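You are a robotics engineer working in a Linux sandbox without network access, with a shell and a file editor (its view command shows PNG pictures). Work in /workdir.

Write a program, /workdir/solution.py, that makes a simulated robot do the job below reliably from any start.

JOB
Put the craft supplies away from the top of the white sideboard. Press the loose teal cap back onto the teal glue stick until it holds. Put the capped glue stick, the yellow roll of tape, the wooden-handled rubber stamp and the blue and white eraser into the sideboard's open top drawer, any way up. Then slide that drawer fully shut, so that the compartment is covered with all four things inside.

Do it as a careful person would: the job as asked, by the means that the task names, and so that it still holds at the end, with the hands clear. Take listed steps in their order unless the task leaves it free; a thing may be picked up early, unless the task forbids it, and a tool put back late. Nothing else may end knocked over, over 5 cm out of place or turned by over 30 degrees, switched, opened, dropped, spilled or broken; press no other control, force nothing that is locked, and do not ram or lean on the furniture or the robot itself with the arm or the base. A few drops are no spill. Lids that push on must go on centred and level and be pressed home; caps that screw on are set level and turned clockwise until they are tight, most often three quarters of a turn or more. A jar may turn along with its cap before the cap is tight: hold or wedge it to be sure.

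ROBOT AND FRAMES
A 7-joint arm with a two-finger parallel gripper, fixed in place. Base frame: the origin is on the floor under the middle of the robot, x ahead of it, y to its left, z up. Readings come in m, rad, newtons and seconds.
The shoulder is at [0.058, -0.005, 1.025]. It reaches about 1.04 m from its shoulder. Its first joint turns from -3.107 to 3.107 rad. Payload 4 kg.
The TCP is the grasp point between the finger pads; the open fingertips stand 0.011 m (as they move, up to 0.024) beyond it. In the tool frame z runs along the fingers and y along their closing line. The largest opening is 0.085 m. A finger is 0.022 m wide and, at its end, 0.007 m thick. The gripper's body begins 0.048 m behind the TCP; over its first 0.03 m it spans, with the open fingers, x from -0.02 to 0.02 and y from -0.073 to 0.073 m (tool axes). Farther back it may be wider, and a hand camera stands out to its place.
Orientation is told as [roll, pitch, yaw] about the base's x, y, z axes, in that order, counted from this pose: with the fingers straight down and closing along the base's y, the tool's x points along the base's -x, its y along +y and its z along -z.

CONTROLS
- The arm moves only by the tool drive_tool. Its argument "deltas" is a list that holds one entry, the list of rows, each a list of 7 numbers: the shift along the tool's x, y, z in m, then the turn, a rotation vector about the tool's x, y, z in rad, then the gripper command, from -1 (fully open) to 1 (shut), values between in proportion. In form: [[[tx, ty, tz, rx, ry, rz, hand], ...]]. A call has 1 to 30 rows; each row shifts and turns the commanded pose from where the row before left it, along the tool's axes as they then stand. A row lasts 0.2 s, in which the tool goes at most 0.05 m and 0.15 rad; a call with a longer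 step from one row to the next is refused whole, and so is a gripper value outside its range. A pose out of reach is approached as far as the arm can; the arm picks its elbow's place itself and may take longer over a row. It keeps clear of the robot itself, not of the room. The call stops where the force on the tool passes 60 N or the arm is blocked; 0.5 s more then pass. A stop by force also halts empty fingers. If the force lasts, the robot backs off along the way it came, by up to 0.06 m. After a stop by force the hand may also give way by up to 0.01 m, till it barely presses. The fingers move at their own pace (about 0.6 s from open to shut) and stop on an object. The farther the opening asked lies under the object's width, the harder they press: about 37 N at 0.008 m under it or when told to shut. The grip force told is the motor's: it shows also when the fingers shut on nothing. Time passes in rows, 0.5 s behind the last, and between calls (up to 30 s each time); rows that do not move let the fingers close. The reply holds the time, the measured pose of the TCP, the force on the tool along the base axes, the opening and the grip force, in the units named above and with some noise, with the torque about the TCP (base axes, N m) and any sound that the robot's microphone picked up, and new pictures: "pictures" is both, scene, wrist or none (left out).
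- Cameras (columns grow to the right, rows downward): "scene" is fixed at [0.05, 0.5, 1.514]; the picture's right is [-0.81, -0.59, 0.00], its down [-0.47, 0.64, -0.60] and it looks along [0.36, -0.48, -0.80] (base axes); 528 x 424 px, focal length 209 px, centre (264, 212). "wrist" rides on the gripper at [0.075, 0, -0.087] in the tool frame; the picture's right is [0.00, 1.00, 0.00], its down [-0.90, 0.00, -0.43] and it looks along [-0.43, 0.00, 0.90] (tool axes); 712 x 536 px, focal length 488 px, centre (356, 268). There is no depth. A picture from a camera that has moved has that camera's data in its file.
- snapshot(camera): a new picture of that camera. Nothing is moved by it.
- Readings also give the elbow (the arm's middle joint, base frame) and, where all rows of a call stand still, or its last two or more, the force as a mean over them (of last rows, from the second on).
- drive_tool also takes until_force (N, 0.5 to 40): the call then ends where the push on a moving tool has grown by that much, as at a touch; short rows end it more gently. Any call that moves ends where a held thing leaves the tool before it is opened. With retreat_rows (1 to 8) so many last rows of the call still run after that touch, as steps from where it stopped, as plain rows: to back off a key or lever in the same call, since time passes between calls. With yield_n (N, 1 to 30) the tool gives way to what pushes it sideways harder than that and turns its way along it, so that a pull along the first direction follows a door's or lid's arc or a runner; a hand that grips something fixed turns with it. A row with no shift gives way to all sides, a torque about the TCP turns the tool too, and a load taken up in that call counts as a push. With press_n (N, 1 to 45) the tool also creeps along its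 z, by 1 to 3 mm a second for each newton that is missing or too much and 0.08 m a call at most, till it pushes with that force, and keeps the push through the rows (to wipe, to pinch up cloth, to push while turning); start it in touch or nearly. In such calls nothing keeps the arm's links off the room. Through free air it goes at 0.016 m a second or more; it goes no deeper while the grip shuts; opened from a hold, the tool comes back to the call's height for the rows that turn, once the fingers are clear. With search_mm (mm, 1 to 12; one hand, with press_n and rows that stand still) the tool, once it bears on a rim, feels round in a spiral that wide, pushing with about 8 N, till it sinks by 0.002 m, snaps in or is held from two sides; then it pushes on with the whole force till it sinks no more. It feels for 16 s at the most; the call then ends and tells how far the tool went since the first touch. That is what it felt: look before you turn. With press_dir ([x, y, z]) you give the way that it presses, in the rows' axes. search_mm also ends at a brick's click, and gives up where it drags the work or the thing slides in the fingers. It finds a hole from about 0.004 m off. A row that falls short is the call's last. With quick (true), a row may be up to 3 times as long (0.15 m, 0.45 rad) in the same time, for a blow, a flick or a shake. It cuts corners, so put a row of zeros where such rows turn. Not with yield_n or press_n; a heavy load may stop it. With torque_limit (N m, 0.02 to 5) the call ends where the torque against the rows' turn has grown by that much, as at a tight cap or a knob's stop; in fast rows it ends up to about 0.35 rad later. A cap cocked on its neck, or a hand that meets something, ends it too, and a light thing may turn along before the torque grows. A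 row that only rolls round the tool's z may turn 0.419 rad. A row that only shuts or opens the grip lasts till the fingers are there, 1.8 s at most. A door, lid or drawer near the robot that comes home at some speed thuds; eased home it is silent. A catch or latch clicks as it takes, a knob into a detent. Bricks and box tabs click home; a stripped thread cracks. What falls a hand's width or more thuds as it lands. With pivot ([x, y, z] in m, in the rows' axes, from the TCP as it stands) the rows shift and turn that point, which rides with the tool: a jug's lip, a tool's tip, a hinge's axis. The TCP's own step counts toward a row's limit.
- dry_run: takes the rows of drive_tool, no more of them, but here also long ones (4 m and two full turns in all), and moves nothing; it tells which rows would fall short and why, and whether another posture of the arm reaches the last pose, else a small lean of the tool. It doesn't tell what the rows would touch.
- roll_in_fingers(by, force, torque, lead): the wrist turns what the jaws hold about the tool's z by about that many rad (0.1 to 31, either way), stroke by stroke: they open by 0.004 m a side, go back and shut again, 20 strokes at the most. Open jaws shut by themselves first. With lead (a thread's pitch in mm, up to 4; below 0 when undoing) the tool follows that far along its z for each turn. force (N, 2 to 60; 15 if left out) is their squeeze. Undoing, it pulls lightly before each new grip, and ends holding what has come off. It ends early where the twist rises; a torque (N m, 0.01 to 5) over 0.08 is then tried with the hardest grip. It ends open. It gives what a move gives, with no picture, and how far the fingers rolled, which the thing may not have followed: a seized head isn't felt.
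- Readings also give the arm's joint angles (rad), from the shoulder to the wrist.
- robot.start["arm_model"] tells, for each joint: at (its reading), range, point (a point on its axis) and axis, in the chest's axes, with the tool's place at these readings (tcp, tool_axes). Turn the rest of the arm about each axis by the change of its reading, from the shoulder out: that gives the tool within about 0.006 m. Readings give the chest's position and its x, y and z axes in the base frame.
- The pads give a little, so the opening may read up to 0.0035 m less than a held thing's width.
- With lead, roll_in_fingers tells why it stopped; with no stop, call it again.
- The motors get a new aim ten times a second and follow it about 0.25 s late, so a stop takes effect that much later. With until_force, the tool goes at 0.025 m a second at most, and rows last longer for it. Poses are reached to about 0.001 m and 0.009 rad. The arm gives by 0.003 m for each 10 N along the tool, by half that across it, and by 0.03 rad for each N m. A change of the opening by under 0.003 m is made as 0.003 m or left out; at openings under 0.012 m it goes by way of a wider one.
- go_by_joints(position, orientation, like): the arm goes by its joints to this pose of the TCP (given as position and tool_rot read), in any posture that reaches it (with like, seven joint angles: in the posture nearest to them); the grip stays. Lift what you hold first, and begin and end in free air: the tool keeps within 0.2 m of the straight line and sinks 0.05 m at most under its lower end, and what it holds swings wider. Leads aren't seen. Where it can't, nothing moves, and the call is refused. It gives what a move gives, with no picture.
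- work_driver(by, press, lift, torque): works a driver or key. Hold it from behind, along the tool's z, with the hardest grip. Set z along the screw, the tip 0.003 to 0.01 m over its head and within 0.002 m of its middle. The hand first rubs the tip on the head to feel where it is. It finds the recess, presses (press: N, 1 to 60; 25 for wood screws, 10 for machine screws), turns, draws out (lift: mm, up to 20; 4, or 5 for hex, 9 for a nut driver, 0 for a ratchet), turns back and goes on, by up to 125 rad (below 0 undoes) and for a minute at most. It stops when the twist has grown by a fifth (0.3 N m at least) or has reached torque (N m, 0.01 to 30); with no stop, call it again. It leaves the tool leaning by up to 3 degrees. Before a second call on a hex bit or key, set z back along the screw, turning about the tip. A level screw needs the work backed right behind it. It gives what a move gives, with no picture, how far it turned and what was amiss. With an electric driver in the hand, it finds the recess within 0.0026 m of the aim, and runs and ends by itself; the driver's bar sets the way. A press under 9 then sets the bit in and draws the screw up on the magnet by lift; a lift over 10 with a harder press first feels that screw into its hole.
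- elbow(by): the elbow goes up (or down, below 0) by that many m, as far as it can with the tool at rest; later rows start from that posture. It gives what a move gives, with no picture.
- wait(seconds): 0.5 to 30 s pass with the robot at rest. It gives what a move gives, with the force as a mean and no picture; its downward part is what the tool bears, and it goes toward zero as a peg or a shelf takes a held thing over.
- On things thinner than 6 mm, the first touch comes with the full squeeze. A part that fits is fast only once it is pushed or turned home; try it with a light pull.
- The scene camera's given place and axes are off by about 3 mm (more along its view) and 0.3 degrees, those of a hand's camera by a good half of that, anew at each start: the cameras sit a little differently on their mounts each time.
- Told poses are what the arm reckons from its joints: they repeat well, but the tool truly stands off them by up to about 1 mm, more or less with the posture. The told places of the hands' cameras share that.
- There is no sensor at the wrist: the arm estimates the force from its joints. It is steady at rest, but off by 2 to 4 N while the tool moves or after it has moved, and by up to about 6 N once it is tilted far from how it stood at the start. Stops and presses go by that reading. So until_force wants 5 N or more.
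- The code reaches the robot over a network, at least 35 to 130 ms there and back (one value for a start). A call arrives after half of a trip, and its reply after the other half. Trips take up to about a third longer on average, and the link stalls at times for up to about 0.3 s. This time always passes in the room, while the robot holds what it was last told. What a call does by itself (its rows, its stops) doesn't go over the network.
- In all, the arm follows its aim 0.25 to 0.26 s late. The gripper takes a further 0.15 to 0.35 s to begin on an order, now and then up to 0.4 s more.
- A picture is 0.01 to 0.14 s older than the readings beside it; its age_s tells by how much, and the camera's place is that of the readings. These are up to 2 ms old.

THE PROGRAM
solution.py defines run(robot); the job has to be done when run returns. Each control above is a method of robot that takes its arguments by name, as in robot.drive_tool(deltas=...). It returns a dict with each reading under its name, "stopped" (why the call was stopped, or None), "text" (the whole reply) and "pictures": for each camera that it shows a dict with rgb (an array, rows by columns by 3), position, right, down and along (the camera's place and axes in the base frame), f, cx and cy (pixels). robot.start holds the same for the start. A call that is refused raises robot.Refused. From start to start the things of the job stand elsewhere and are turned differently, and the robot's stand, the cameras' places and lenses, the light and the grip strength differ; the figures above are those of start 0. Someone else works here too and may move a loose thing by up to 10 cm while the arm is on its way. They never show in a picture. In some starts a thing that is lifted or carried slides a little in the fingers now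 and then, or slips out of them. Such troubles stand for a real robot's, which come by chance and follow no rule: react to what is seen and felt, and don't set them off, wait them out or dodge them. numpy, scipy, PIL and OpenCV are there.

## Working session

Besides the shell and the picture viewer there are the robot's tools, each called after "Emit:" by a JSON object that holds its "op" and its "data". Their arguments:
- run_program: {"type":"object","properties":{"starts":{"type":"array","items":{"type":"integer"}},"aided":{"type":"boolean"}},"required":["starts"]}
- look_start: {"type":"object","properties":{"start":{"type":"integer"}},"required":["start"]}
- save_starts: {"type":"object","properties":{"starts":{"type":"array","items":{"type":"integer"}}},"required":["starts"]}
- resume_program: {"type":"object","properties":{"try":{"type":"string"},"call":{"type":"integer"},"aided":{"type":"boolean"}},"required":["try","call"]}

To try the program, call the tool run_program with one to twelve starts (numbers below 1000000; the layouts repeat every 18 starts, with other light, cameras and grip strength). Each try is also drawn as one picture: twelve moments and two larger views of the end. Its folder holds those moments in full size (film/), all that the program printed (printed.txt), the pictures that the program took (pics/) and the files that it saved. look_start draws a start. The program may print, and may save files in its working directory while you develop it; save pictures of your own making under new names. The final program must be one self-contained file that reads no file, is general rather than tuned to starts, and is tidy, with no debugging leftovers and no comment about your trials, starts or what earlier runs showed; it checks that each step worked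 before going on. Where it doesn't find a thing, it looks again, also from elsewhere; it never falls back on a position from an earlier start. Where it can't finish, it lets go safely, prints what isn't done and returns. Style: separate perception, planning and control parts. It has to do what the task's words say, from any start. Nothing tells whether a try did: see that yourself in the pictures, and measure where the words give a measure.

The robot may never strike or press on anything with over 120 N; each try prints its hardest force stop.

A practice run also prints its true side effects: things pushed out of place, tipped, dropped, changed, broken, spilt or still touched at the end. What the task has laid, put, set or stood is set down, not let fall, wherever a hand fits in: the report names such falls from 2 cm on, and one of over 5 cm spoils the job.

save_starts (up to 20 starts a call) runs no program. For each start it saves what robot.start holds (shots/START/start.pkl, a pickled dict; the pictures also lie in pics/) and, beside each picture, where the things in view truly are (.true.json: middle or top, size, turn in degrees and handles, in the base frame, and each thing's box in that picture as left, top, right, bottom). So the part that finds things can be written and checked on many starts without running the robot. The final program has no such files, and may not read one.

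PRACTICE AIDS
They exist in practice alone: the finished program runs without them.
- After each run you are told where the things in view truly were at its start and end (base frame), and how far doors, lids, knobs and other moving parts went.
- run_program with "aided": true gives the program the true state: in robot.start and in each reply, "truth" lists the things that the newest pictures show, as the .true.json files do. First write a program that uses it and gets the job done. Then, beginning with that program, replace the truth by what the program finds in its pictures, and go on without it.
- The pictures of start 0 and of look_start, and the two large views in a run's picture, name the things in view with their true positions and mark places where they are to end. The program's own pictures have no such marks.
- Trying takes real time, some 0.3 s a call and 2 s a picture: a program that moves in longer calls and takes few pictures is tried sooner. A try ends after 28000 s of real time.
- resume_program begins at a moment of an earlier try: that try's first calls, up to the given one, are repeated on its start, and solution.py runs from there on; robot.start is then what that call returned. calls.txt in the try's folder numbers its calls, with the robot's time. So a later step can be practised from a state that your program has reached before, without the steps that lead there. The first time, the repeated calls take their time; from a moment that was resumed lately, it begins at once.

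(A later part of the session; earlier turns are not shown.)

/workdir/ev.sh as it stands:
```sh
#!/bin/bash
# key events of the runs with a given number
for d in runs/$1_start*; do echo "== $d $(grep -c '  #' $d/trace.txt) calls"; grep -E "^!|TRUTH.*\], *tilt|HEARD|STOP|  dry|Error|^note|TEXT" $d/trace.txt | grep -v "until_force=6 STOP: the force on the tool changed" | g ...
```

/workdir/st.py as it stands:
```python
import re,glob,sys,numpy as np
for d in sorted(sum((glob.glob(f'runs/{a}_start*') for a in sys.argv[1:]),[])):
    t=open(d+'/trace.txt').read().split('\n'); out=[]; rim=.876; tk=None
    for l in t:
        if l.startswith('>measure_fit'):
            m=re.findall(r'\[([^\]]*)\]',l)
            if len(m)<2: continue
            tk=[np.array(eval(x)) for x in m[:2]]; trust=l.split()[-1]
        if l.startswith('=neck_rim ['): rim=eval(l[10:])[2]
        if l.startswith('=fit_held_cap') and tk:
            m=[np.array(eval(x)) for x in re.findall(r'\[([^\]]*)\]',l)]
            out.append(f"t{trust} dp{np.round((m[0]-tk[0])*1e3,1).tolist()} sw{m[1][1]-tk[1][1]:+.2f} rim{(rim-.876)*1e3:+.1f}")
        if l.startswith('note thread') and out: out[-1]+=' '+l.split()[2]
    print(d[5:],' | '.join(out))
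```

Emit:
{"op": "run_program", "data": {"starts": [18,19,20,21,22,23,24,25,26], "aided": true}}

```text
start 18: the program ran to its end; ended at 264 s after 100 calls; force stops 0; side effects: none; picture: runs/031_start18/film.png
truly, at the start (base frame, m): glue stick middle [0.823, 0.212, 0.842], turned 88.0 degrees; washi tape roll middle [0.767, 0.284, 0.807], turned -105.0 degrees; top sideboard drawer inside top [0.58, 0.27, 0.576], turned -90.0 degrees; rubber stamp middle [0.798, 0.094, 0.839], turned 67.0 degrees; eraser middle [0.921, -0.029, 0.806], turned 137.0 degrees; top sideboard drawer middle [0.518, 0.27, 0.628], slid to 0.28 (shut 0.0, open 0.348)
truly, at the end (base frame, m): top sideboard drawer middle [0.798, 0.27, 0.628], slid to -0.0 (shut 0.0, open 0.348); kitchen scale tare button middle [0.712, 0.442, 0.819], slid to -0.0 (shut 0.0, open 0.002); kitchen scale middle [0.798, 0.497, 0.809], turned -90.0 degrees; measuring jug middle [0.968, 0.287, 0.872], turned -60.0 degrees; sponge middle [0.728, -0.11, 0.816]; art brush middle [0.972, 0.101, 0.924], turned 94.0 degrees; art brush middle [0.983, 0.108, 0.926], turned 98.0 degrees
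truly, parts that move: top sideboard drawer slides from 0 (shut) to 348 (open) mm: 280 at the start, -0 to 280 on the way, -0 at the end; kitchen scale tare button slides from 0 (shut) to 2 (open) mm: -0 at the start, -0 to -0 on the way, -0 at the end; water mister trigger turns from 0 (shut) to 20 (open) degrees: -0 at the start, -0 to -0 on the way, -0 at the end; book press crank turns from 0 (shut) to 2520 (open) degrees: 0.1 at the start, 0.1 to 0.1 on the way, 0.1 at the end; Advent journal cover turns from 0 (shut) to 175 (open) degrees: -0 at the start, -0 to -0 on the way, -0 at the end; middle sideboard drawer slides from 0 (shut) to 348 (open) mm: 0 at the start, 0 to 0 on the way, 0 at the end; left sideboard door turns from 0 (shut) to 108 (open) degrees: 0 at the start, 0 to 0 on the way, 0 at the end
Trying again: the tape slipped out of the fingers.
All done.

start 19: the program ran to its end; ended at 307 s after 120 calls; force stops 0; side effects: none; picture: runs/031_start19/film.png
truly, at the start (base frame, m): glue stick middle [0.349, 0.629, 0.842], turned -129.0 degrees; washi tape roll middle [0.436, 0.687, 0.807], turned -28.0 degrees; top sideboard drawer inside top [0.219, 0.601, 0.576], turned -45.0 degrees; rubber stamp middle [0.475, 0.604, 0.839], turned -125.0 degrees; eraser middle [0.599, 0.667, 0.806], turned -18.0 degrees; top sideboard drawer middle [0.176, 0.557, 0.628], slid to 0.28 (shut 0.0, open 0.348)
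truly, at the end (base frame, m): top sideboard drawer middle [0.374, 0.755, 0.628], slid to -0.0 (shut 0.0, open 0.348); kitchen scale tare button middle [0.231, 0.776, 0.819], slid to -0.0 (shut 0.0, open 0.002); kitchen scale middle [0.253, 0.876, 0.809], turned -45.0 degrees; measuring jug middle [0.521, 0.848, 0.872], turned -15.0 degrees; sponge middle [0.593, 0.437, 0.816]
truly, parts that move: top sideboard drawer slides from 0 (shut) to 348 (open) mm: 280 at the start, -0 to 280 on the way, -0 at the end; kitchen scale tare button slides from 0 (shut) to 2 (open) mm: -0 at the start, -0 to -0 on the way, -0 at the end; book press platen slides from 0 (shut) to 56 (open) mm: 0 at the start, 0 to 0 on the way, 0 at the end; Advent journal cover turns from 0 (shut) to 175 (open) degrees: -0 at the start, -0 to -0 on the way, -0 at the end; left sideboard door turns from 0 (shut) to 108 (open) degrees: 0 at the start, 0 to 0 on the way, 0 at the end
Trying again: stopped in row 4: the arm was blocked (arm near the robot's body); the commanded pose is now the measured one.
Trying again: the arm fell short of a pose.
Trying again: the stamp slipped out of the fingers.
Not done: the stamp is not in the drawer.

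start 20: the program ran to its end; ended at 216 s after 88 calls; force stops 0; side effects: none; picture: runs/031_start20/film.png
truly, at the start (base frame, m): glue stick middle [0.686, 0.237, 0.842], turned -101.0 degrees; washi tape roll middle [0.897, 0.041, 0.807], turned -6.0 degrees; top sideboard drawer inside top [0.58, 0.27, 0.576], turned -90.0 degrees; rubber stamp middle [0.81, -0.151, 0.839], turned 100.0 degrees; eraser middle [0.722, 0.092, 0.806], turned 46.0 degrees; top sideboard drawer middle [0.518, 0.27, 0.628], slid to 0.28 (shut 0.0, open 0.348)
truly, at the end (base frame, m): top sideboard drawer middle [0.798, 0.27, 0.628], slid to -0.0 (shut 0.0, open 0.348); kitchen scale tare button middle [0.712, 0.392, 0.819], slid to -0.0 (shut 0.0, open 0.002); kitchen scale middle [0.798, 0.447, 0.809], turned -90.0 degrees; measuring jug middle [0.968, 0.237, 0.872], turned -60.0 degrees
truly, parts that move: top sideboard drawer slides from 0 (shut) to 348 (open) mm: 280 at the start, -0 to 280 on the way, -0 at the end; kitchen scale tare button slides from 0 (shut) to 2 (open) mm: -0 at the start, -0 to -0 on the way, -0 at the end; book press crank turns from 0 (shut) to 2520 (open) degrees: 0.1 at the start, 0.1 to 0.1 on the way, 0.1 at the end; book press platen slides from 0 (shut) to 56 (open) mm: 0 at the start, 0 to 0 on the way, 0 at the end; Advent journal cover turns from 0 (shut) to 175 (open) degrees: -0 at the start, -0 to -0 on the way, -0 at the end; middle sideboard drawer slides from 0 (shut) to 348 (open) mm: 0 at the start, 0 to 0 on the way, 0 at the end; left sideboard door turns from 0 (shut) to 108 (open) degrees: 0 at the start, 0 to 0 on the way, 0 at the end
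All done.

start 21: the program ran to its end; ended at 235 s after 84 calls; force stops 0; side effects: none; picture: runs/031_start21/film.png
truly, at the start (base frame, m): glue stick middle [0.63, 0.351, 0.842], turned -23.0 degrees; washi tape roll middle [0.77, 0.376, 0.807], turned -82.0 degrees; top sideboard drawer inside top [0.53, 0.42, 0.576], turned -90.0 degrees; rubber stamp middle [0.694, 0.161, 0.839], turned -135.0 degrees; eraser middle [0.893, 0.21, 0.806], turned 80.0 degrees; top sideboard drawer middle [0.468, 0.42, 0.628], slid to 0.28 (shut 0.0, open 0.348)
truly, at the end (base frame, m): top sideboard drawer middle [0.748, 0.42, 0.628], slid to -0.0 (shut 0.0, open 0.348); kitchen scale middle [0.777, 0.69, 0.809], turned -90.0 degrees; sponge middle [0.678, 0.04, 0.816]; measuring jug middle [0.946, 0.48, 0.872], turned -60.0 degrees; art brush middle [0.951, 0.293, 0.924], turned 94.0 degrees
truly, parts that move: top sideboard drawer slides from 0 (shut) to 348 (open) mm: 280 at the start, -0 to 280 on the way, -0 at the end; kitchen scale tare button slides from 0 (shut) to 2 (open) mm: -0 at the start, -0 to -0 on the way, -0 at the end; water mister trigger turns from 0 (shut) to 20 (open) degrees: -0 at the start, -0 to -0 on the way, -0 at the end; Advent journal cover turns from 0 (shut) to 175 (open) degrees: -0 at the start, -0 to -0 on the way, -0 at the end; left sideboard door turns from 0 (shut) to 108 (open) degrees: 0 at the start, 0 to 0 on the way, 0 at the end
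All done.

start 22: the program ran to its end; ended at 230 s after 84 calls; force stops 0; side effects: none; picture: runs/031_start22/film.png
truly, at the start (base frame, m): glue stick middle [0.769, -0.139, 0.842], turned -13.0 degrees; washi tape roll middle [0.676, -0.243, 0.807], turned 78.0 degrees; top sideboard drawer inside top [0.601, -0.148, 0.576], turned -135.0 degrees; rubber stamp middle [0.583, -0.355, 0.839], turned -110.0 degrees; eraser middle [0.611, -0.536, 0.806], turned 173.0 degrees; top sideboard drawer middle [0.557, -0.105, 0.628], slid to 0.28 (shut 0.0, open 0.348)
truly, at the end (base frame, m): top sideboard drawer middle [0.756, -0.303, 0.628], slid to -0.0 (shut 0.0, open 0.348); kitchen scale middle [0.976, -0.141, 0.809], turned -135.0 degrees; sponge middle [0.437, -0.522, 0.816]; measuring jug middle [0.948, -0.41, 0.872], turned -105.0 degrees
truly, parts that move: top sideboard drawer slides from 0 (shut) to 348 (open) mm: 280 at the start, -0 to 280 on the way, -0 at the end; kitchen scale tare button slides from 0 (shut) to 2 (open) mm: -0 at the start, -0 to -0 on the way, -0 at the end; Advent journal cover turns from 0 (shut) to 175 (open) degrees: -0 at the start, -0 to -0 on the way, -0 at the end
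All done.

start 23: the program ran to its end; ended at 236 s after 95 calls; force stops 0; side effects: none; picture: runs/031_start23/film.png
truly, at the start (base frame, m): glue stick middle [0.382, 0.624, 0.842], turned 138.0 degrees; washi tape roll middle [0.434, 0.604, 0.807], turned -31.0 degrees; rubber stamp middle [0.477, 0.472, 0.839], turned -92.0 degrees; top sideboard drawer middle [0.176, 0.487, 0.628], slid to 0.28 (shut 0.0, open 0.348); sponge middle [0.593, 0.366, 0.816]; glue stick cap middle [0.39, 0.572, 0.812], turned 45.0 degrees
truly, at the end (base frame, m): top sideboard drawer middle [0.374, 0.685, 0.628], slid to -0.0 (shut 0.0, open 0.348); kitchen scale tare button middle [0.211, 0.725, 0.819], slid to -0.0 (shut 0.0, open 0.002); kitchen scale middle [0.233, 0.825, 0.809], turned -45.0 degrees; measuring jug middle [0.501, 0.797, 0.872], turned -15.0 degrees; sponge middle [0.593, 0.366, 0.816]
truly, parts that move: top sideboard drawer slides from 0 (shut) to 348 (open) mm: 280 at the start, -0 to 280 on the way, -0 at the end; kitchen scale tare button slides from 0 (shut) to 2 (open) mm: -0 at the start, -0 to -0 on the way, -0 at the end; book press crank turns from 0 (shut) to 2520 (open) degrees: 0.1 at the start, 0.1 to 0.1 on the way, 0.1 at the end; Advent journal cover turns from 0 (shut) to 175 (open) degrees: -0 at the start, -0 to -0 on the way, -0 at the end; middle sideboard drawer slides from 0 (shut) to 348 (open) mm: 0 at the start, 0 to 0 on the way, 0 at the end; left sideboard door turns from 0 (shut) to 108 (open) degrees: 0 at the start, 0 to 0 on the way, 0 at the end
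Trying again: the eraser has been moved.
All done.

start 24: the program ran to its end; ended at 266 s after 101 calls; force stops 0; side effects: none; picture: runs/031_start24/film.png
truly, at the start (base frame, m): glue stick middle [0.401, 0.614, 0.842], turned 151.0 degrees; washi tape roll middle [0.41, 0.694, 0.807], turned -119.0 degrees; top sideboard drawer inside top [0.219, 0.53, 0.576], turned -45.0 degrees; rubber stamp middle [0.581, 0.494, 0.839], turned -38.0 degrees; eraser middle [0.689, 0.29, 0.806], turned 13.0 degrees; top sideboard drawer middle [0.176, 0.487, 0.628], slid to 0.28 (shut 0.0, open 0.348)
truly, at the end (base frame, m): top sideboard drawer middle [0.374, 0.685, 0.628], slid to -0.0 (shut 0.0, open 0.348); kitchen scale tare button middle [0.254, 0.682, 0.819], slid to -0.0 (shut 0.0, open 0.002); kitchen scale middle [0.276, 0.782, 0.809], turned -45.0 degrees; measuring jug middle [0.545, 0.754, 0.872], turned -15.0 degrees; water mister middle [0.424, 0.931, 0.912], turned -45.0 degrees
truly, parts that move: top sideboard drawer slides from 0 (shut) to 348 (open) mm: 280 at the start, -0 to 280 on the way, -0 at the end; kitchen scale tare button slides from 0 (shut) to 2 (open) mm: -0 at the start, -0 to -0 on the way, -0 at the end; book press platen slides from 0 (shut) to 56 (open) mm: 0 at the start, 0 to 0 on the way, 0 at the end; Advent journal cover turns from 0 (shut) to 175 (open) degrees: -0 at the start, -0 to -0 on the way, -0 at the end
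All done.

start 25: the program ran to its end; ended at 238 s after 84 calls; force stops 0; side effects: none; picture: runs/031_start25/film.png
truly, at the start (base frame, m): glue stick middle [0.443, 0.526, 0.842], turned 44.0 degrees; washi tape roll middle [0.53, 0.638, 0.807], turned 44.0 degrees; top sideboard drawer inside top [0.431, 0.388, 0.576], turned -45.0 degrees; rubber stamp middle [0.841, 0.319, 0.839], turned 99.0 degrees; eraser middle [0.563, 0.373, 0.806], turned 60.0 degrees; top sideboard drawer middle [0.388, 0.345, 0.628], slid to 0.28 (shut 0.0, open 0.348)
truly, at the end (base frame, m): top sideboard drawer middle [0.586, 0.543, 0.628], slid to -0.0 (shut 0.0, open 0.348); kitchen scale middle [0.436, 0.776, 0.809], turned -45.0 degrees
truly, parts that move: top sideboard drawer slides from 0 (shut) to 348 (open) mm: 280 at the start, -0 to 280 on the way, -0 at the end; kitchen scale tare button slides from 0 (shut) to 2 (open) mm: -0 at the start, -0 to -0 on the way, -0 at the end; Advent journal cover turns from 0 (shut) to 175 (open) degrees: -0 at the start, -0 to -0 on the way, -0 at the end; middle sideboard drawer slides from 0 (shut) to 348 (open) mm: 0 at the start, 0 to 0 on the way, 0 at the end; left sideboard door turns from 0 (shut) to 108 (open) degrees: 0 at the start, 0 to 0 on the way, 0 at the end
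All done.

start 26: the program ran to its end; ended at 362 s after 137 calls; force stops 0; side effects: none; picture: runs/031_start26/film.png
truly, at the start (base frame, m): glue stick middle [0.708, 0.09, 0.842], turned -98.0 degrees; washi tape roll middle [0.838, 0.114, 0.807], turned 87.0 degrees; top sideboard drawer inside top [0.58, 0.07, 0.576], turned -90.0 degrees; rubber stamp middle [0.903, -0.07, 0.839], turned 84.0 degrees; eraser middle [0.742, -0.1, 0.806], turned 109.0 degrees; top sideboard drawer middle [0.518, 0.07, 0.628], slid to 0.28 (shut 0.0, open 0.348); glue stick cap middle [0.73, 0.134, 0.812], turned 0.0 degrees
truly, at the end (base frame, m): top sideboard drawer middle [0.798, 0.07, 0.628], slid to -0.0 (shut 0.0, open 0.348); kitchen scale tare button middle [0.712, 0.369, 0.819], slid to -0.0 (shut 0.0, open 0.002); kitchen scale middle [0.798, 0.424, 0.809], turned -90.0 degrees; measuring jug middle [0.968, 0.214, 0.872], turned -60.0 degrees; art brush middle [0.972, 0.027, 0.924], turned 94.0 degrees
truly, parts that move: top sideboard drawer slides from 0 (shut) to 348 (open) mm: 280 at the start, -0 to 280 on the way, -0 at the end; kitchen scale tare button slides from 0 (shut) to 2 (open) mm: -0 at the start, -0 to -0 on the way, -0 at the end; Advent journal cover turns from 0 (shut) to 175 (open) degrees: -0 at the start, -0 to -0 on the way, -0 at the end; water mister trigger turns from 0 (shut) to 20 (open) degrees: -0 at the start, -0 to -0 on the way, -0 at the end; middle sideboard drawer slides from 0 (shut) to 348 (open) mm: 0 at the start, 0 to 0 on the way, 0 at the end; right sideboard door turns from 0 (shut) to 108 (open) degrees: 0 at the start, 0 to 0 on the way, 0 at the end
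Trying again: the tape slipped out of the fingers.
Trying again: the eraser slipped out of the fingers.
All done.
```

```bash
cd /workdir && ./ev.sh 031 | grep -v "TEXT out of reach,approached as far as the arm can: row 1$" | grep -vE "HEARD:(snap|click)" | cut -c1-190; python st.py 031
```

```text
== runs/031_start18 84 calls
note thread True [ 0.9 -0.1  0.5]
  #41 24 t101.8 p[0.5319,0.3428,0.6687] w0.0264 STOP: the held thing left the tool; the commanded pose is now the measured  HEARD:thud g1.8 
!set_down Trouble the tape slipped out of the fingers
== runs/031_start19 106 calls
  #3 10 t12.4 p[0.1644,0.555,1.1238] w0.0853 STOP: the arm was blocked (arm near the robot's body); the commanded pose i  g0.1 PIC2
  TEXT stops so far: 1 | stopped in row 4: the arm was blocked (arm near the robot's body); the commanded pose is now the measured one
!survey Stopped stopped in row 4: the arm was blocked (arm near the robot's body); the commanded pose is now the measured one
  TEXT stops so far: 1
  #6 3 t16.9 p[0.1648,0.5538,1.1656] w0.0853 STOP: the arm was blocked (arm near the robot's body); the commanded pose i  g0.0 
  TEXT out of reach,approached as far as the arm can: row 1 (row 1: the arm would meet the robot's body; short by 0.028 m and 0.0 rad) | stops so far: 2 | stopped in row 1: the arm was block
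!let_go Stopped stopped in row 1: the arm was blocked (arm near the robot's body); the commanded pose is now the measured one
  TEXT out of reach,approached as far as the arm can: row 3 (row 3: the arm would meet the robot's body; short by 0.036 m and 0.035 rad) | stops so far: 2
!survey Stopped the arm fell short of a pose
  TEXT stops so far: 2
  TEXT the forearm leant on something,up to 7 N | stops so far: 2
  TEXT stops so far: 2
note thread True [0.5 0.5 0.4]
  TEXT stops so far: 2 | stopped in row 6: force 
  TEXT stops so far: 2
  TEXT stops so far: 2 | stopped in row 9: force 
  TEXT stops so far: 2
  TEXT stops so far: 2 | stopped in row 9: force 
  TEXT stops so far: 2
  TEXT out of reach,approached as far as the arm can: row 1 | stops so far: 2
  TEXT stops so far: 2
  #65 27 t157.1 p[0.1689,0.5876,0.757] w0.0041 STOP: the held thing left the tool; the commanded pose is now the measured  HEARD:thud g2.7 
  TEXT stops so far: 2 | stopped in row 21: the held thing left the tool; the commanded pose is now the measured one
!set_down Trouble the stamp slipped out of the fingers
  TEXT stops so far: 2
  TEXT out of reach,approached as far as the arm can: row 1 | stops so far: 2
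  TEXT stops so far: 2
!locate Missing the stamp was not found
  TEXT stops so far: 2
  TEXT stops so far: 2 | stopped in row 9: force 
  TEXT stops so far: 2
  TEXT out of reach,approached as far as the arm can: row 1 | stops so far: 2
  TEXT stops so far: 2
  TEXT stops so far: 2 | stopped in row 9: force 
  TEXT stops so far: 2
== runs/031_start20 75 calls
note thread True [0.5 0.8 0.3]
== runs/031_start21 71 calls
note thread True [0.4 0.6 0.5]
== runs/031_start22 71 calls
note thread True [ 0.   0.4 -0. ]
== runs/031_start23 80 calls
note thread True [ 0.4 -0.1  0. ]
!pick Trouble the eraser has been moved
== runs/031_start24 88 calls
note thread False [-0.3 -0.2  7.7]
note thread False [-0.6 -0.4  7.1]
note thread True [-0.1  0.1  0. ]
== runs/031_start25 71 calls
note thread True [-0.2  0.3  0.2]
== runs/031_start26 117 calls
note thread True [0.1 0.  0. ]
  #61 27 t179.4 p[0.5601,-0.0043,0.8404] w0.0177 STOP: the held thing left the tool; the commanded pose is now the measured  HEARD:thud g2.6 
!set_down Trouble the tape slipped out of the fingers
  #107 30 t294.9 p[0.5123,0.1697,0.6344] w0.0 STOP: the held thing left the tool; the commanded pose is now the measured   g31.5 
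!set_down Trouble the eraser slipped out of the fingers
031_start18 t1 dp[1.6, 1.0, -1.8] sw-0.01 rim+1.7 True
031_start19 t1 dp[-1.2, 0.0, -0.9] sw+0.00 rim+1.4 True
031_start20 t1 dp[1.1, 0.8, -0.3] sw-0.01 rim+0.7 True
031_start21 t1 dp[-0.9, 0.7, -3.0] sw+0.00 rim+3.0 True
031_start22 t1 dp[0.6, 0.1, -1.6] sw+0.00 rim+0.8 True
031_start23 t1 dp[-0.3, 1.2, 2.5] sw+0.00 rim-0.3 True
031_start24 t1 dp[-2.0, 0.5, 3.4] sw+0.00 rim-0.8 False | t0.5 dp[-2.6, 0.5, 3.3] sw+0.00 rim-0.7 False | t0 dp[-3.1, 0.5, 3.0] sw-0.02 rim-3.6 True
031_start25 t1 dp[1.2, -0.3, -1.3] sw-0.01 rim+1.0 True
031_start26 t1 dp[0.3, 1.7, -3.9] sw+0.02 rim-0.5 True
```

```bash
cd /workdir && ls && wc -l src/*.py && cat ev.sh tr.sh build.py
```

```text
__pycache__
build.py
collect.py
dev.py
dump.py
dump2.py
ed.py
ev.sh
explib.py
lib.py
lib_old.py
logsheet.py
meas.py
pics
pics.py
runs
sheet.py
short.sh
shots
solution.py
src
st.py
start0
t1.py
t10.py
t11.py
t12.py
t13.py
t14.py
t15.py
t16.py
t17.py
t18.py
t19.py
t2.py
t20.py
t21.py
t22.py
t23.py
t3.py
t4.py
t5.py
t6.py
t7.py
t8.py
t9.py
t_coarse.py
tr.sh
trace.txt
truthlib.py
v
x_cap.py
x_drop.py
x_flip.py
x_hook.py
x_mode.py
x_peck.py
x_slip.py
   95 src/a_head.py
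  189 src/b_models.py
  136 src/c_view.py
  111 src/d_board.py
  182 src/e_find.py
  128 src/f_rims.py
  345 src/g_plan.py
  148 src/h_arm.py
  446 src/i_job.py
   63 src/z_dev.py
 1843 total
#!/bin/bash
# key events of the runs with a given number
for d in runs/$1_start*; do echo "== $d $(grep -c '  #' $d/trace.txt) calls"; grep -E "^!|TRUTH.*\], *tilt|HEARD|STOP|  dry|Error|^note|TEXT" $d/trace.txt | grep -v "until_force=6 STOP: the force on the tool changed" | grep -vE "TRUTH.*-> \[[^]]*, 0\.(5|6)[0-9]*\] tilt [0-3]$" | sed -E 's/, /,/g; s/ F\[[^]]*\] q\[[^]]*\]//; s/the force on the tool changed by as much as was asked[^A-Z]*/force /' | awk '/^!/{k=$0; sub(/^![a-z_]* /,"",k); if(k==last)next; last=k} !/^!/{last=""} {print}' | uniq | cut -c1-200; done
#!/bin/bash
# condensed trace: tr.sh RUN [from] [count]
grep -vE "fit_rims|^=find <(tape|stamp|eraser)|^=find None|^>locate|^=locate|^>choose_grasp|^=plan_grasps|^>refresh|^=can_do True|^>unwind|^>lower|^=plan_set|^=stand_up" runs/$1/trace.txt | grep -vE "^  #" | sed -E 's/, /,/g' | uniq | cut -c1-${4:-170} | tail -n +${2:-1} | head -${3:-60}
import sys,glob
src=''.join(open(f).read() for f in sorted(glob.glob('/workdir/src/[a-y]_*.py')))
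open('/workdir/lib.py','w').write(src)
if len(sys.argv)>1:
    if sys.argv[1]=='dev': src+=open('/workdir/src/z_dev.py').read()
    for f in sys.argv[2:]: src+=open(f).read()
    open('/workdir/solution.py','w').write(src)
```

```bash
cd /workdir && cat src/a_head.py src/b_models.py src/c_view.py src/d_board.py
```

```text
"""Cap the glue stick, put the craft supplies into the open drawer and slide it shut.

The file has five parts: geometry and models, perception, planning, control, and the job.
Lengths are in metres and angles in radians, in the robot's base frame unless noted.
"""
import contextlib
import copy
import itertools
from dataclasses import dataclass

import cv2
import numpy as np
from scipy.ndimage import distance_transform_edt, map_coordinates
from scipy.optimize import minimize
from scipy.spatial.transform import Rotation

# ======================================================================================
# Geometry and models
# ======================================================================================

UP = np.array([0.0, 0.0, 1.0])
FINGERS_DOWN = np.diag([1.0, -1.0, -1.0])


class Trouble(Exception):
    """A step could not be done."""


def turn(axis, angle):
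    """Rotation matrix about axis 0, 1 or 2."""
    i, j = (axis + 1) % 3, (axis + 2) % 3
    matrix = np.eye(3)
    matrix[i, i] = matrix[j, j] = np.cos(angle)
    matrix[j, i], matrix[i, j] = np.sin(angle), -np.sin(angle)
    return matrix


def wrap(angle):
    return (angle + np.pi) % (2 * np.pi) - np.pi


def ramp(value, zero, one):
    return np.clip((value - zero) / (one - zero), 0.0, 1.0)


def attitude(yaw, pitch, roll=0.0):
    """Tool axes. Yaw is the side that the camera is on; pitch leans the fingers that way."""
    return turn(2, yaw) @ turn(1, -pitch) @ turn(0, roll) @ FINGERS_DOWN


def attitude_angles(axes):
    yaw, pitch, roll = Rotation.from_matrix(axes @ FINGERS_DOWN).as_euler("ZYX")
    return np.array([yaw, -pitch, roll])


@dataclass
class Pose:
    """A frame: its origin p, and its axes as the columns of R."""
    p: np.ndarray
    R: np.ndarray

    def outer(self, points):
        return np.asarray(points) @ self.R.T + self.p

    def inner(self, points):
        return (np.asarray(points) - self.p) @ self.R

    def shifted(self, by):
        return Pose(self.p + by, self.R)

    def __matmul__(self, other):
        return Pose(self.outer(other.p), self.R @ other.R)

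    def inverse(self):
        return Pose(-self.p @ self.R, self.R.T)


def corners(low, high):
    return np.array(list(itertools.product(*zip(low, high))), float)


def ring(radius, z, count=28):
    angle = np.arange(count) * 2 * np.pi / count
    return np.c_[radius * np.cos(angle), radius * np.sin(angle), np.full(count, z)]


def lathe(*profile):
    """Points of a round convex body, from (radius, height) pairs."""
    return np.vstack([ring(radius, z) for radius, z in profile])


def box_distance(points, low, high):
    """Signed distance from points to a box."""
    beyond = np.maximum(np.subtract(low, points), np.subtract(points, high))
    return np.linalg.norm(np.maximum(beyond, 0), axis=-1) + np.minimum(beyond.max(-1), 0)


def arc(radius, z, count=72):
    """A level circle as an edge: its points and its tangents."""
    points = ring(radius, z, count)
    return points, np.cross(UP, points) / radius


def line(start, end, count):
    """A straight edge: its points and its tangents."""
    step = np.subtract(end, start)
    return np.linspace(start, end, count), np.tile(step / np.linalg.norm(step), (count, 1))


def joined(*edges):
    return tuple(np.vstack(part) for part in zip(*edges))


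@dataclass
class Grip:
    """Where a thing may be taken: a point, the closing lines through it, and the width there."""
    point: tuple
    lines: np.ndarray
    width: float
    depth: float = 0.011    # how far up the pads the point should lie
    cost: float = 0.0


@dataclass(eq=False)
class Kind:
    """A kind of thing. Its frame has z up and the origin under its middle when it stands."""
    name: str
    colour: str
    parts: list             # convex bodies as (points, has the colour)
    stances: list           # ways to rest, as (rotation, period of its look about the vertical)
    grips: list
    round: bool = False

    def __post_init__(self):
        self.points = np.vstack([points for points, _ in self.parts])
        self.low, self.high = self.points.min(0), self.points.max(0)
        self.middle = (self.low + self.high) / 2
        painted = np.vstack([points for points, coloured in self.parts if coloured])
        self.spot = (painted.min(0) + painted.max(0)) / 2
        self.span = float(np.linalg.norm(np.ptp(painted, axis=0)))

    def resting(self, stance, x, y, yaw, level):
        """Pose on a surface at that level, with the coloured part over (x, y)."""
        axes = turn(2, yaw) @ self.stances[stance][0]
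        origin = np.array([x, y, 0.0]) - axes @ self.spot
        origin[2] = level - (self.points @ axes[2]).min()
        return Pose(origin, axes)


@dataclass(eq=False)
class Thing:
    kind: Kind
    pose: Pose
    likeness: float = 0.0
    studied: bool = False   # seen from several sides since it was last moved

    @property
    def middle(self):
        return self.pose.outer(self.kind.middle)

    @property
    def foot(self):
        return float(self.pose.outer(self.kind.points)[:, 2].min())

    @property
    def upright(self):
        return self.pose.R[2, 2] > 0.9

    def distance(self, points):
        local = self.pose.inner(points)
        if self.kind.round:
            local = np.c_[np.hypot(*local[:, :2].T), np.zeros(len(local)), local[:, 2]]
            return box_distance(local, self.kind.low, self.kind.high)
        return np.min([box_distance(local, part.min(0), part.max(0)) for part, _ in self.kind.parts], axis=0)


X_LINE, Y_LINE, Z_LINE = np.eye(3)[:, None]
ANY_LINE = ring(1.0, 0.0, 36)[:18]
STANDING, ON_SIDE = np.eye(3), turn(0, np.pi / 2)
CAP_RADIUS, CAP_HEIGHT = 0.013, 0.024
GLUE_TOP, NECK_TOP, CAP_HOME = 0.0835, 0.076, 0.0665     # heights above the stick's foot
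STICK_BODY = [(lathe((0.0118, 0.0), (0.0118, 0.0135)), False),
              (lathe((0.0125, 0.0135), (0.0125, 0.0615)), True),
              (lathe((0.0125, 0.0615), (0.0125, 0.066)), False)]

STICK_RIMS = [(0.0125, 0.0615), (0.0125, 0.0655), (0.0107, 0.066), (0.0106, 0.0757), (0.0088, 0.0825)]
CAP_RIMS = [(CAP_RADIUS, 0.0), (CAP_RADIUS, CAP_HEIGHT - 0.001), (CAP_RADIUS - 0.001, CAP_HEIGHT)]

CAP = Kind("cap", "teal", [(lathe((CAP_RADIUS, 0.0), (CAP_RADIUS, CAP_HEIGHT)), True)],
           [(STANDING, 0), (ON_SIDE, np.pi)],
           [Grip((0, 0, 0.013), ANY_LINE, 0.026), Grip((0, 0, 0.012), Z_LINE, CAP_HEIGHT, cost=0.5)], round=True)
OPEN_STICK = Kind("open glue stick", "teal",
                  STICK_BODY + [(lathe((0.0107, 0.066), (0.0107, NECK_TOP), (0.009, GLUE_TOP)), False)],
                  [(STANDING, 0), (ON_SIDE, np.pi)], [Grip((0, 0, 0.05), ANY_LINE, 0.025)], round=True)
STICK = Kind("glue stick", "teal",
             STICK_BODY + [(lathe((CAP_RADIUS, CAP_HOME), (CAP_RADIUS, CAP_HOME + CAP_HEIGHT)), True)],
             [(STANDING, 0), (ON_SIDE, 2 * np.pi)],
             [Grip((0, 0, 0.07), ANY_LINE, 0.026, 0.016, 0.3), Grip((0, 0, 0.045), ANY_LINE, 0.025, 0.016)],
             round=True)
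TAPE = Kind("tape", "yellow",
            [(lathe((0.0205, 0.0), (0.0205, 0.015)), True),
             (ring(0.0148, 0.0), False), (ring(0.0148, 0.015), False)],
            [(STANDING, 0), (ON_SIDE, np.pi)],
            [Grip((0, 0, 0.008), ANY_LINE, 0.041, 0.02), Grip((0, 0, 0.0075), Z_LINE, 0.015, 0.012, 0.5)],
            round=True)
STAMP = Kind("stamp", "wood",
             [(corners((-0.031, -0.0125, 0.0), (0.031, 0.0125, 0.003)), False),
              (corners((-0.031, -0.0135, 0.003), (0.031, 0.0135, 0.018)), True),
              (lathe((0.0085, 0.018), (0.007, 0.04)), True),
              (lathe((0.007, 0.04), (0.0135, 0.051), (0.016, 0.061), (0.0145, 0.069), (0.009, 0.0755),
                     (0.002, 0.078)), True)],
             [(STANDING, np.pi), (turn(0, 1.52), 2 * np.pi), (turn(1, 1.9), 2 * np.pi)],
             [Grip((0, 0, 0.061), ANY_LINE, 0.032, 0.02)])
ERASER = Kind("eraser", "blue",
              [(corners((-0.031, -0.011, 0.0), (0.01, 0.011, 0.012)), True),
               (corners((0.01, -0.011, 0.0), (0.031, 0.011, 0.012)), False)],
              [(STANDING, np.pi), (ON_SIDE, np.pi)],
              [Grip((-0.003, 0, 0.006), Y_LINE, 0.022, 0.02), Grip((0, 0, 0.006), Z_LINE, 0.012, 0.02),
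               Grip((0, 0, 0.006), X_LINE, 0.062, 0.02, 0.8)])


@dataclass
class Sideboard:
    """The frame lies on the floor under the top's front edge, on the drawer's middle line,
    with x into the sideboard. The drawer stands out by `opening`."""
    frame: Pose
    opening: float

    TOP, DEPTH, HALF_LENGTH, FACE, SIDE_WALL = 0.8, 0.45, 0.745, 0.012, -0.95
    FLOOR, HALF_FLOOR, RAIL = 0.576, 0.202, (0.222, 0.725)
    PANEL_TOP, PANEL_FOOT, HALF_PANEL, PANEL_THICKNESS = 0.777, 0.55, 0.243, 0.018
    PERCH = TOP + 0.074     # the level of a cap that sits loosely on the standing stick
    DOOR_KNOBS = ((-0.005, -0.276, 0.66), (-0.005, 0.276, 0.66))

    @classmethod
    def at(cls, heading, x, y, opening):
        """From its heading and the robot's place (x, y) in the sideboard's own frame."""
        axes = turn(2, heading)
        return cls(Pose(-axes @ [x, y, 0.0], axes), opening)

    @property
    def numbers(self):
        return np.array([self.heading, *self.frame.inner(np.zeros(3))[:2], self.opening])

    @property
    def heading(self):
        return float(np.arctan2(self.frame.R[1, 0], self.frame.R[0, 0]))

    @property
    def panel(self):
        """x of the outer face of the drawer's front panel."""
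        return self.FACE - self.opening

    def level(self, thing):
        """Height of what a thing rests on."""
        return min((self.FLOOR, self.TOP, self.PERCH), key=lambda level: abs(level - thing.foot))

    def over_top(self, points, margin=0.0):
        x, y, _ = self.frame.inner(points).T
        return (x > margin) & (x < self.DEPTH - margin) & (np.abs(y) < self.HALF_LENGTH - margin)

    def over_drawer(self, points, margin=0.0):
        x, y, _ = self.frame.inner(points).T
        return (x > self.panel + 0.03 + margin) & (x < 0.12) & (np.abs(y) < self.HALF_FLOOR - margin)


def fingertip(opening):
    """How far the fingertips stand beyond the TCP."""
    return -0.033 + np.sqrt(0.057 ** 2 - (opening / 2 - 0.0063) ** 2)


def finger_boxes(opening):
    """Pads and their linkages in the tool frame, as (low, high) corners."""
    tip, half = fingertip(opening), opening / 2
    right = [((-0.011, half, tip - 0.038), (0.011, half + 0.007, tip)),
             ((-0.013, half + 0.004, tip - 0.06), (0.013, half + 0.018, tip - 0.018)),
             ((-0.02, half * 0.5, -0.075), (0.02, max(half + 0.03, 0.06), tip - 0.045))]
    return right + [((a[0], -b[1], a[2]), (b[0], -a[1], b[2])) for a, b in right]


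HAND_BOXES = [((-0.036, -0.042, -0.3), (0.036, 0.042, -0.055)),      # body and wrist
              ((0.04, -0.016, -0.13), (0.098, 0.016, -0.078)),       # camera
              ((0.035, -0.047, -0.176), (0.075, 0.047, -0.146)),
              ((-0.06, -0.018, -0.12), (-0.035, 0.018, -0.07))]


# ======================================================================================
# Perception
# ======================================================================================

# Colours as log(red/green), log(blue/green) against white: direction, tolerance on it,
# and the strength at which a pixel counts half.
COLOURS = {"teal": (2.92, 0.3, 0.18), "blue": (2.2, 0.25, 0.38),
           "yellow": (-1.35, 0.17, 0.38), "wood": (-0.93, 0.18, 0.27)}


def sample(image, pixels):
    """Bilinear values of an image at (column, row) positions."""
    pixels = np.clip(pixels, 0, np.array(image.shape[1::-1]) - 1.001)
    column, row = pixels.astype(int).T
    right, down = (pixels % 1).T.reshape(2, -1, *[1] * (image.ndim - 2))
    upper = image[row, column] * (1 - right) + image[row, column + 1] * right
    lower = image[row + 1, column] * (1 - right) + image[row + 1, column + 1] * right
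    return upper * (1 - down) + lower * down


def fill_hull(image, pixels, value):
    hull = cv2.convexHull(np.round(np.clip(pixels, -4000, 4000) * 16).astype(np.int32))
    cv2.fillConvexPoly(image, hull, value, cv2.LINE_8, 4)


class View:
    """A picture with its camera. `covers` are convex bodies that stand in its way."""

    def __init__(self, picture, covers=()):
        self.rgb = np.asarray(picture["rgb"], np.float32)
        self.camera = Pose(np.array(picture["position"], float),
                           np.array([picture[axis] for axis in ("right", "down", "along")], float).T)
        self.focal = float(picture["f"])
        self.centre = np.array([picture["cx"], picture["cy"]]) - 0.5
        self.size = np.array(self.rgb.shape[1::-1])
        self.clear = np.ones(self.rgb.shape[:2], np.uint8)
        for body in covers:
            self.cover(body)
        self.clear = cv2.erode(self.clear, np.ones((9, 9), np.uint8))
        smooth = cv2.GaussianBlur(self.rgb, (0, 0), 0.8)
        logs = np.log(smooth + 6)
        chroma = logs[..., ::2] - logs[..., 1:2]
        light = smooth.mean(2)
        few, few_light = chroma[::4, ::4].reshape(-1, 2), light[::4, ::4].ravel()
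        strength = np.linalg.norm(few, axis=1)
        white = strength <= max(0.3, np.percentile(strength, 10))
        white &= few_light >= np.percentile(few_light[white], 70)
        self.chroma = chroma - np.median(few[white], axis=0)
        self.light = light / np.median(few_light[white])
        self.blank = np.zeros_like(self.clear)
        self._maps = {}

    def cover(self, body):
        fill_hull(self.clear, self.project(body), 0)

    def without(self, things, margin=0.002):
        """The same view with these things blanked to plain white."""
        if not things:
            return self
        other = copy.copy(self)
        other.blank, other._maps = self.blank.copy(), {}
        for thing in things:
            for points, _ in thing.kind.parts:
                grown = thing.pose.outer(points)[:, None] + margin * np.vstack([np.eye(3), -np.eye(3)])
                fill_hull(other.blank, self.project(grown.reshape(-1, 3)), 1)
        other.chroma = self.chroma * (1 - other.blank[..., None])
        return other

    def project(self, points):
        local = self.camera.inner(points)
        return self.centre + self.focal * local[..., :2] / np.maximum(local[..., 2:], 0.005)

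    def rays(self, pixels):
        flat = (np.atleast_2d(pixels) - self.centre) / self.focal
        return np.c_[flat, np.ones(len(flat))] @ self.camera.R.T

    def at_level(self, pixels, level):
        rays = self.rays(pixels)
        return self.camera.p + rays * (level - self.camera.p[2]) / np.minimum(rays[:, 2:], -1e-3)

    def scale(self, point):
        """Pixels to the metre at a point."""
        return self.focal / max(self.camera.inner(point)[2], 0.02)

    def shows(self, points):
        pixels = self.project(np.atleast_2d(points))
        within = ((pixels >= 2) & (pixels < self.size - 3)).all(1)
        column, row = np.where(within[:, None], pixels, 0).astype(int).T
        return within & (self.clear[row, column] > 0)

    def outline(self, points, count=48):
        """Pixels along the outline of a convex body, and the outward normals there."""
        hull = cv2.convexHull(self.project(points).astype(np.float32))[:, 0]
        hull = np.vstack([hull, hull[:1]])
        run = np.r_[0, np.cumsum(np.linalg.norm(np.diff(hull, axis=0), axis=1))]
        pixels = np.column_stack([np.interp(np.arange(count) * run[-1] / count, run, side) for side in hull.T])
        normals = (np.roll(pixels, -1, 0) - np.roll(pixels, 1, 0))[:, ::-1] * [1, -1]
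        return pixels, normals / (np.linalg.norm(normals, axis=1, keepdims=True) + 1e-9)

    def colour(self, name):
        """How surely each pixel has that colour, from 0 to 1."""
        if name not in self._maps:
            direction, tolerance, half = COLOURS[name]
            off = np.abs(wrap(np.arctan2(self.chroma[..., 1], self.chroma[..., 0]) - direction))
            share = (ramp(np.linalg.norm(self.chroma, axis=2), 0.6 * half, 1.4 * half)
                     * ramp(off, 1.4 * tolerance, 0.8 * tolerance)).astype(np.float32)
            lettering = cv2.getStructuringElement(cv2.MORPH_ELLIPSE, (7, 7))
            self._maps[name] = cv2.morphologyEx(share, cv2.MORPH_CLOSE, lettering) * self.clear
        return self._maps[name]

    def busy(self):
        """1 where the picture has colour or sharp detail, 0 where it shows a plain white surface."""
        logs = np.log(cv2.GaussianBlur(self.light, (0, 0), 1.0) + 0.15)
        detail = np.abs(cv2.GaussianBlur(logs, (0, 0), 0.7) - cv2.GaussianBlur(logs, (0, 0), 3.0)) > 0.035
        coloured = np.linalg.norm(cv2.blur(self.chroma, (5, 5)), axis=2) > 0.24
        busy = ((detail | coloured) & (self.blank == 0)).astype(np.uint8)
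        return cv2.dilate(cv2.morphologyEx(busy, cv2.MORPH_CLOSE, np.ones((15, 15), np.uint8)), np.ones((7, 7), np.uint8))

    def slopes(self, edge, pose, blur):
        """Slope of the log colours across an edge, for its left side, and which points are seen."""
        if blur not in self._maps:
            logs = np.log(cv2.GaussianBlur(self.rgb, (0, 0), blur) + 12)
            self._maps[blur] = np.stack(np.gradient(logs, axis=(1, 0)), axis=-1) * np.float32(blur)
        points = pose.outer(edge[0])
        pixels = self.project(points)
        along = self.project(points + 1e-4 * edge[1] @ pose.R.T) - pixels
        across = along[:, ::-1] * [1, -1] / (np.linalg.norm(along, axis=1, keepdims=True) + 1e-12)
        return np.einsum("nck,nk->nc", sample(self._maps[blur], pixels), across), self.shows(points)

    def sharpness(self, edge, pose, blur, half=0.02):
        """How plainly each point of an edge shows, from 0 to 1, and which points are seen."""
        slopes, seen = self.slopes(edge, pose, blur)
        strength = np.sqrt((slopes ** 2).mean(1))
        return strength / (strength + half) * seen, seen


def climb(score, start, steps, rounds=200):
    """Local maximum of a score, as (score, place)."""
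    start = np.asarray(start, float)
    found = minimize(lambda x: -score(start + x * steps), np.zeros(len(start)), method="Nelder-Mead",
                     options={"initial_simplex": np.vstack([np.zeros(len(start)), np.eye(len(start))]),
                              "xatol": 0.03, "fatol": 1.0, "maxfev": rounds})
    return -found.fun, start + found.x * steps


def rays_hit_box(origins, rays, low, high):
    near, far = (np.float32(low) - origins) / rays, (np.float32(high) - origins) / rays
    return np.maximum(np.minimum(near, far).max(1), 0) < np.maximum(near, far).min(1)


def outline_score(views, spacing):
    """Scores a sideboard by how its outline parts white furniture and walls from the wooden floor."""
    origins, rays, shares = [], [], []
    for view in views:
        step = round(spacing * view.size[0] / 528)
        wood = ramp(view.chroma[..., 0] - view.chroma[..., 1], 0.15, 0.35)
        white = (1 - wood) * ramp(view.light, 0.2, 0.37)
        share = cv2.blur(np.dstack([wood, white]) * view.clear[..., None], (step, step))
        pixels = np.mgrid[step // 2:view.size[0]:step, step // 2:view.size[1]:step].reshape(2, -1).T
        pixels = pixels[view.rays(pixels)[:, 2] < -0.05]
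        origins.append(np.tile(view.camera.p, (len(pixels), 1)))
        rays.append(view.rays(pixels))
        shares.append(share[pixels[:, 1], pixels[:, 0]])
    origins, rays = np.vstack(origins).astype(np.float32), np.vstack(rays).astype(np.float32)
    wood, white = np.vstack(shares).T

    def score(numbers):
        board = Sideboard.at(*numbers)
        axes = board.frame.R.astype(np.float32)
        eye, ray = (origins - board.frame.p.astype(np.float32)) @ axes, rays @ axes + np.float32(1e-9)
        body = rays_hit_box(eye, ray, (board.FACE, -board.HALF_LENGTH, 0),
                            (board.DEPTH, board.HALF_LENGTH, board.TOP))
        drawer = rays_hit_box(eye, ray, (board.panel, -0.235, board.PANEL_FOOT), (0.1, 0.235, 0.77))
        on_floor = eye - ray * (eye[:, 2:] / ray[:, 2:])
        on_top = eye - ray * ((eye[:, 2:] - board.TOP) / ray[:, 2:])
        top = body & (on_top[:, 0] > 0.06) & (np.abs(on_top[:, 1]) < board.HALF_LENGTH)
        floor = ~body & ~drawer & (on_floor[:, 0] < board.DEPTH) & (on_floor[:, 1] > board.SIDE_WALL)
        return -float(np.where(floor, white, np.where(top, 0.3, 1.0) * wood).mean())
    return score


def guess_sideboard(views):
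    """Rough places of the sideboard, the likeliest first."""
    grid = list(itertools.product(np.radians(np.arange(-120, 121, 10)), (-0.5, -0.6, -0.7, -0.8),
                                  np.arange(-0.6, 0.61, 0.1), [0.25]))
    grid.sort(key=outline_score(views, 18), reverse=True)
    score = outline_score(views, 9)
    found = [climb(score, start, np.array([0.08, 0.05, 0.06, 0.05]), 150) for start in grid[:5]]
    return [Sideboard.at(*numbers) for _, numbers in sorted(found, key=lambda pair: -pair[0])]


def mean_sharpness(views, edge, pose, blur):
    sharp, seen = np.hstack([view.sharpness(edge, pose, blur) for view in views])
    return float(sharp.sum() / (seen.sum() + 0.1 * len(edge[0])))


def front_edge_score(views, board, blur):
    return mean_sharpness(views, line((0, -0.6, board.TOP), (0, 0.6, board.TOP), 80), board.frame, blur)


def panel_score(views, board, blur):
    edges = [line((x, -board.HALF_PANEL, board.PANEL_TOP), (x, board.HALF_PANEL, board.PANEL_TOP), 30)
             for x in (board.panel, board.panel + board.PANEL_THICKNESS)]
    return mean_sharpness(views, joined(*edges), board.frame, blur)


def knob_score(views, board):
    """How well the two black door knobs beside the drawer show where they should."""
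    disc = np.vstack([ring(0.003, 0, 4), ring(0.008, 0, 8)])
    total = 0.0
    for knob in board.frame.outer(board.DOOR_KNOBS):
        contrasts = [0.0]
        for view in views:
            if view.shows(knob)[0]:
                inner, outer = (sample(view.light, view.project(knob + points @ view.camera.R.T))
                                for points in (disc, ring(0.026, 0, 12)))
                contrasts.append(1 - inner.mean() / (np.percentile(outer, 40) + 0.02))
        total += max(contrasts) / 2
    return total


def fit_sideboard(views, guess):
    """Settles a guess on the top's front edge, the door knobs and the drawer's front panel.
    Gives the sideboard and how plainly the weakest of the three showed."""
    def changed(board, heading=0.0, x=0.0, y=0.0, opening=0.0):
        frame = board.frame @ Pose(np.array([x, y, 0.0]), turn(2, heading))
        return Sideboard(frame, float(np.clip(board.opening + opening, 0.0, 0.36)))

    def whole(board, blur):
        return (2 * front_edge_score(views, board, blur) + panel_score(views, board, blur)
                + knob_score(views, board))

    fronts = [changed(guess, heading, x) for heading in np.arange(-0.1, 0.101, 0.008)
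              for x in np.arange(-0.07, 0.071, 0.004)]
    fronts.sort(key=lambda board: -front_edge_score(views, board, 2.0))
    choices = []
    for board in fronts[:8]:
        board = max((changed(board, y=y) for y in np.arange(-0.1, 0.101, 0.005)),
                    key=lambda other: knob_score(views, other))
        choices.append(max((changed(board, opening=more) for more in np.arange(-0.1, 0.101, 0.003)),
                           key=lambda other: panel_score(views, other, 2.0)))
    board = max(choices, key=lambda other: whole(other, 2.0))
    _, change = climb(lambda x: whole(changed(board, *x), 1.5), np.zeros(4), np.array([0.005, 0.002, 0.004, 0.002]))
    board = changed(board, *change)
    return board, min(front_edge_score(views, board, 1.5), panel_score(views, board, 1.5), knob_score(views, board))
```

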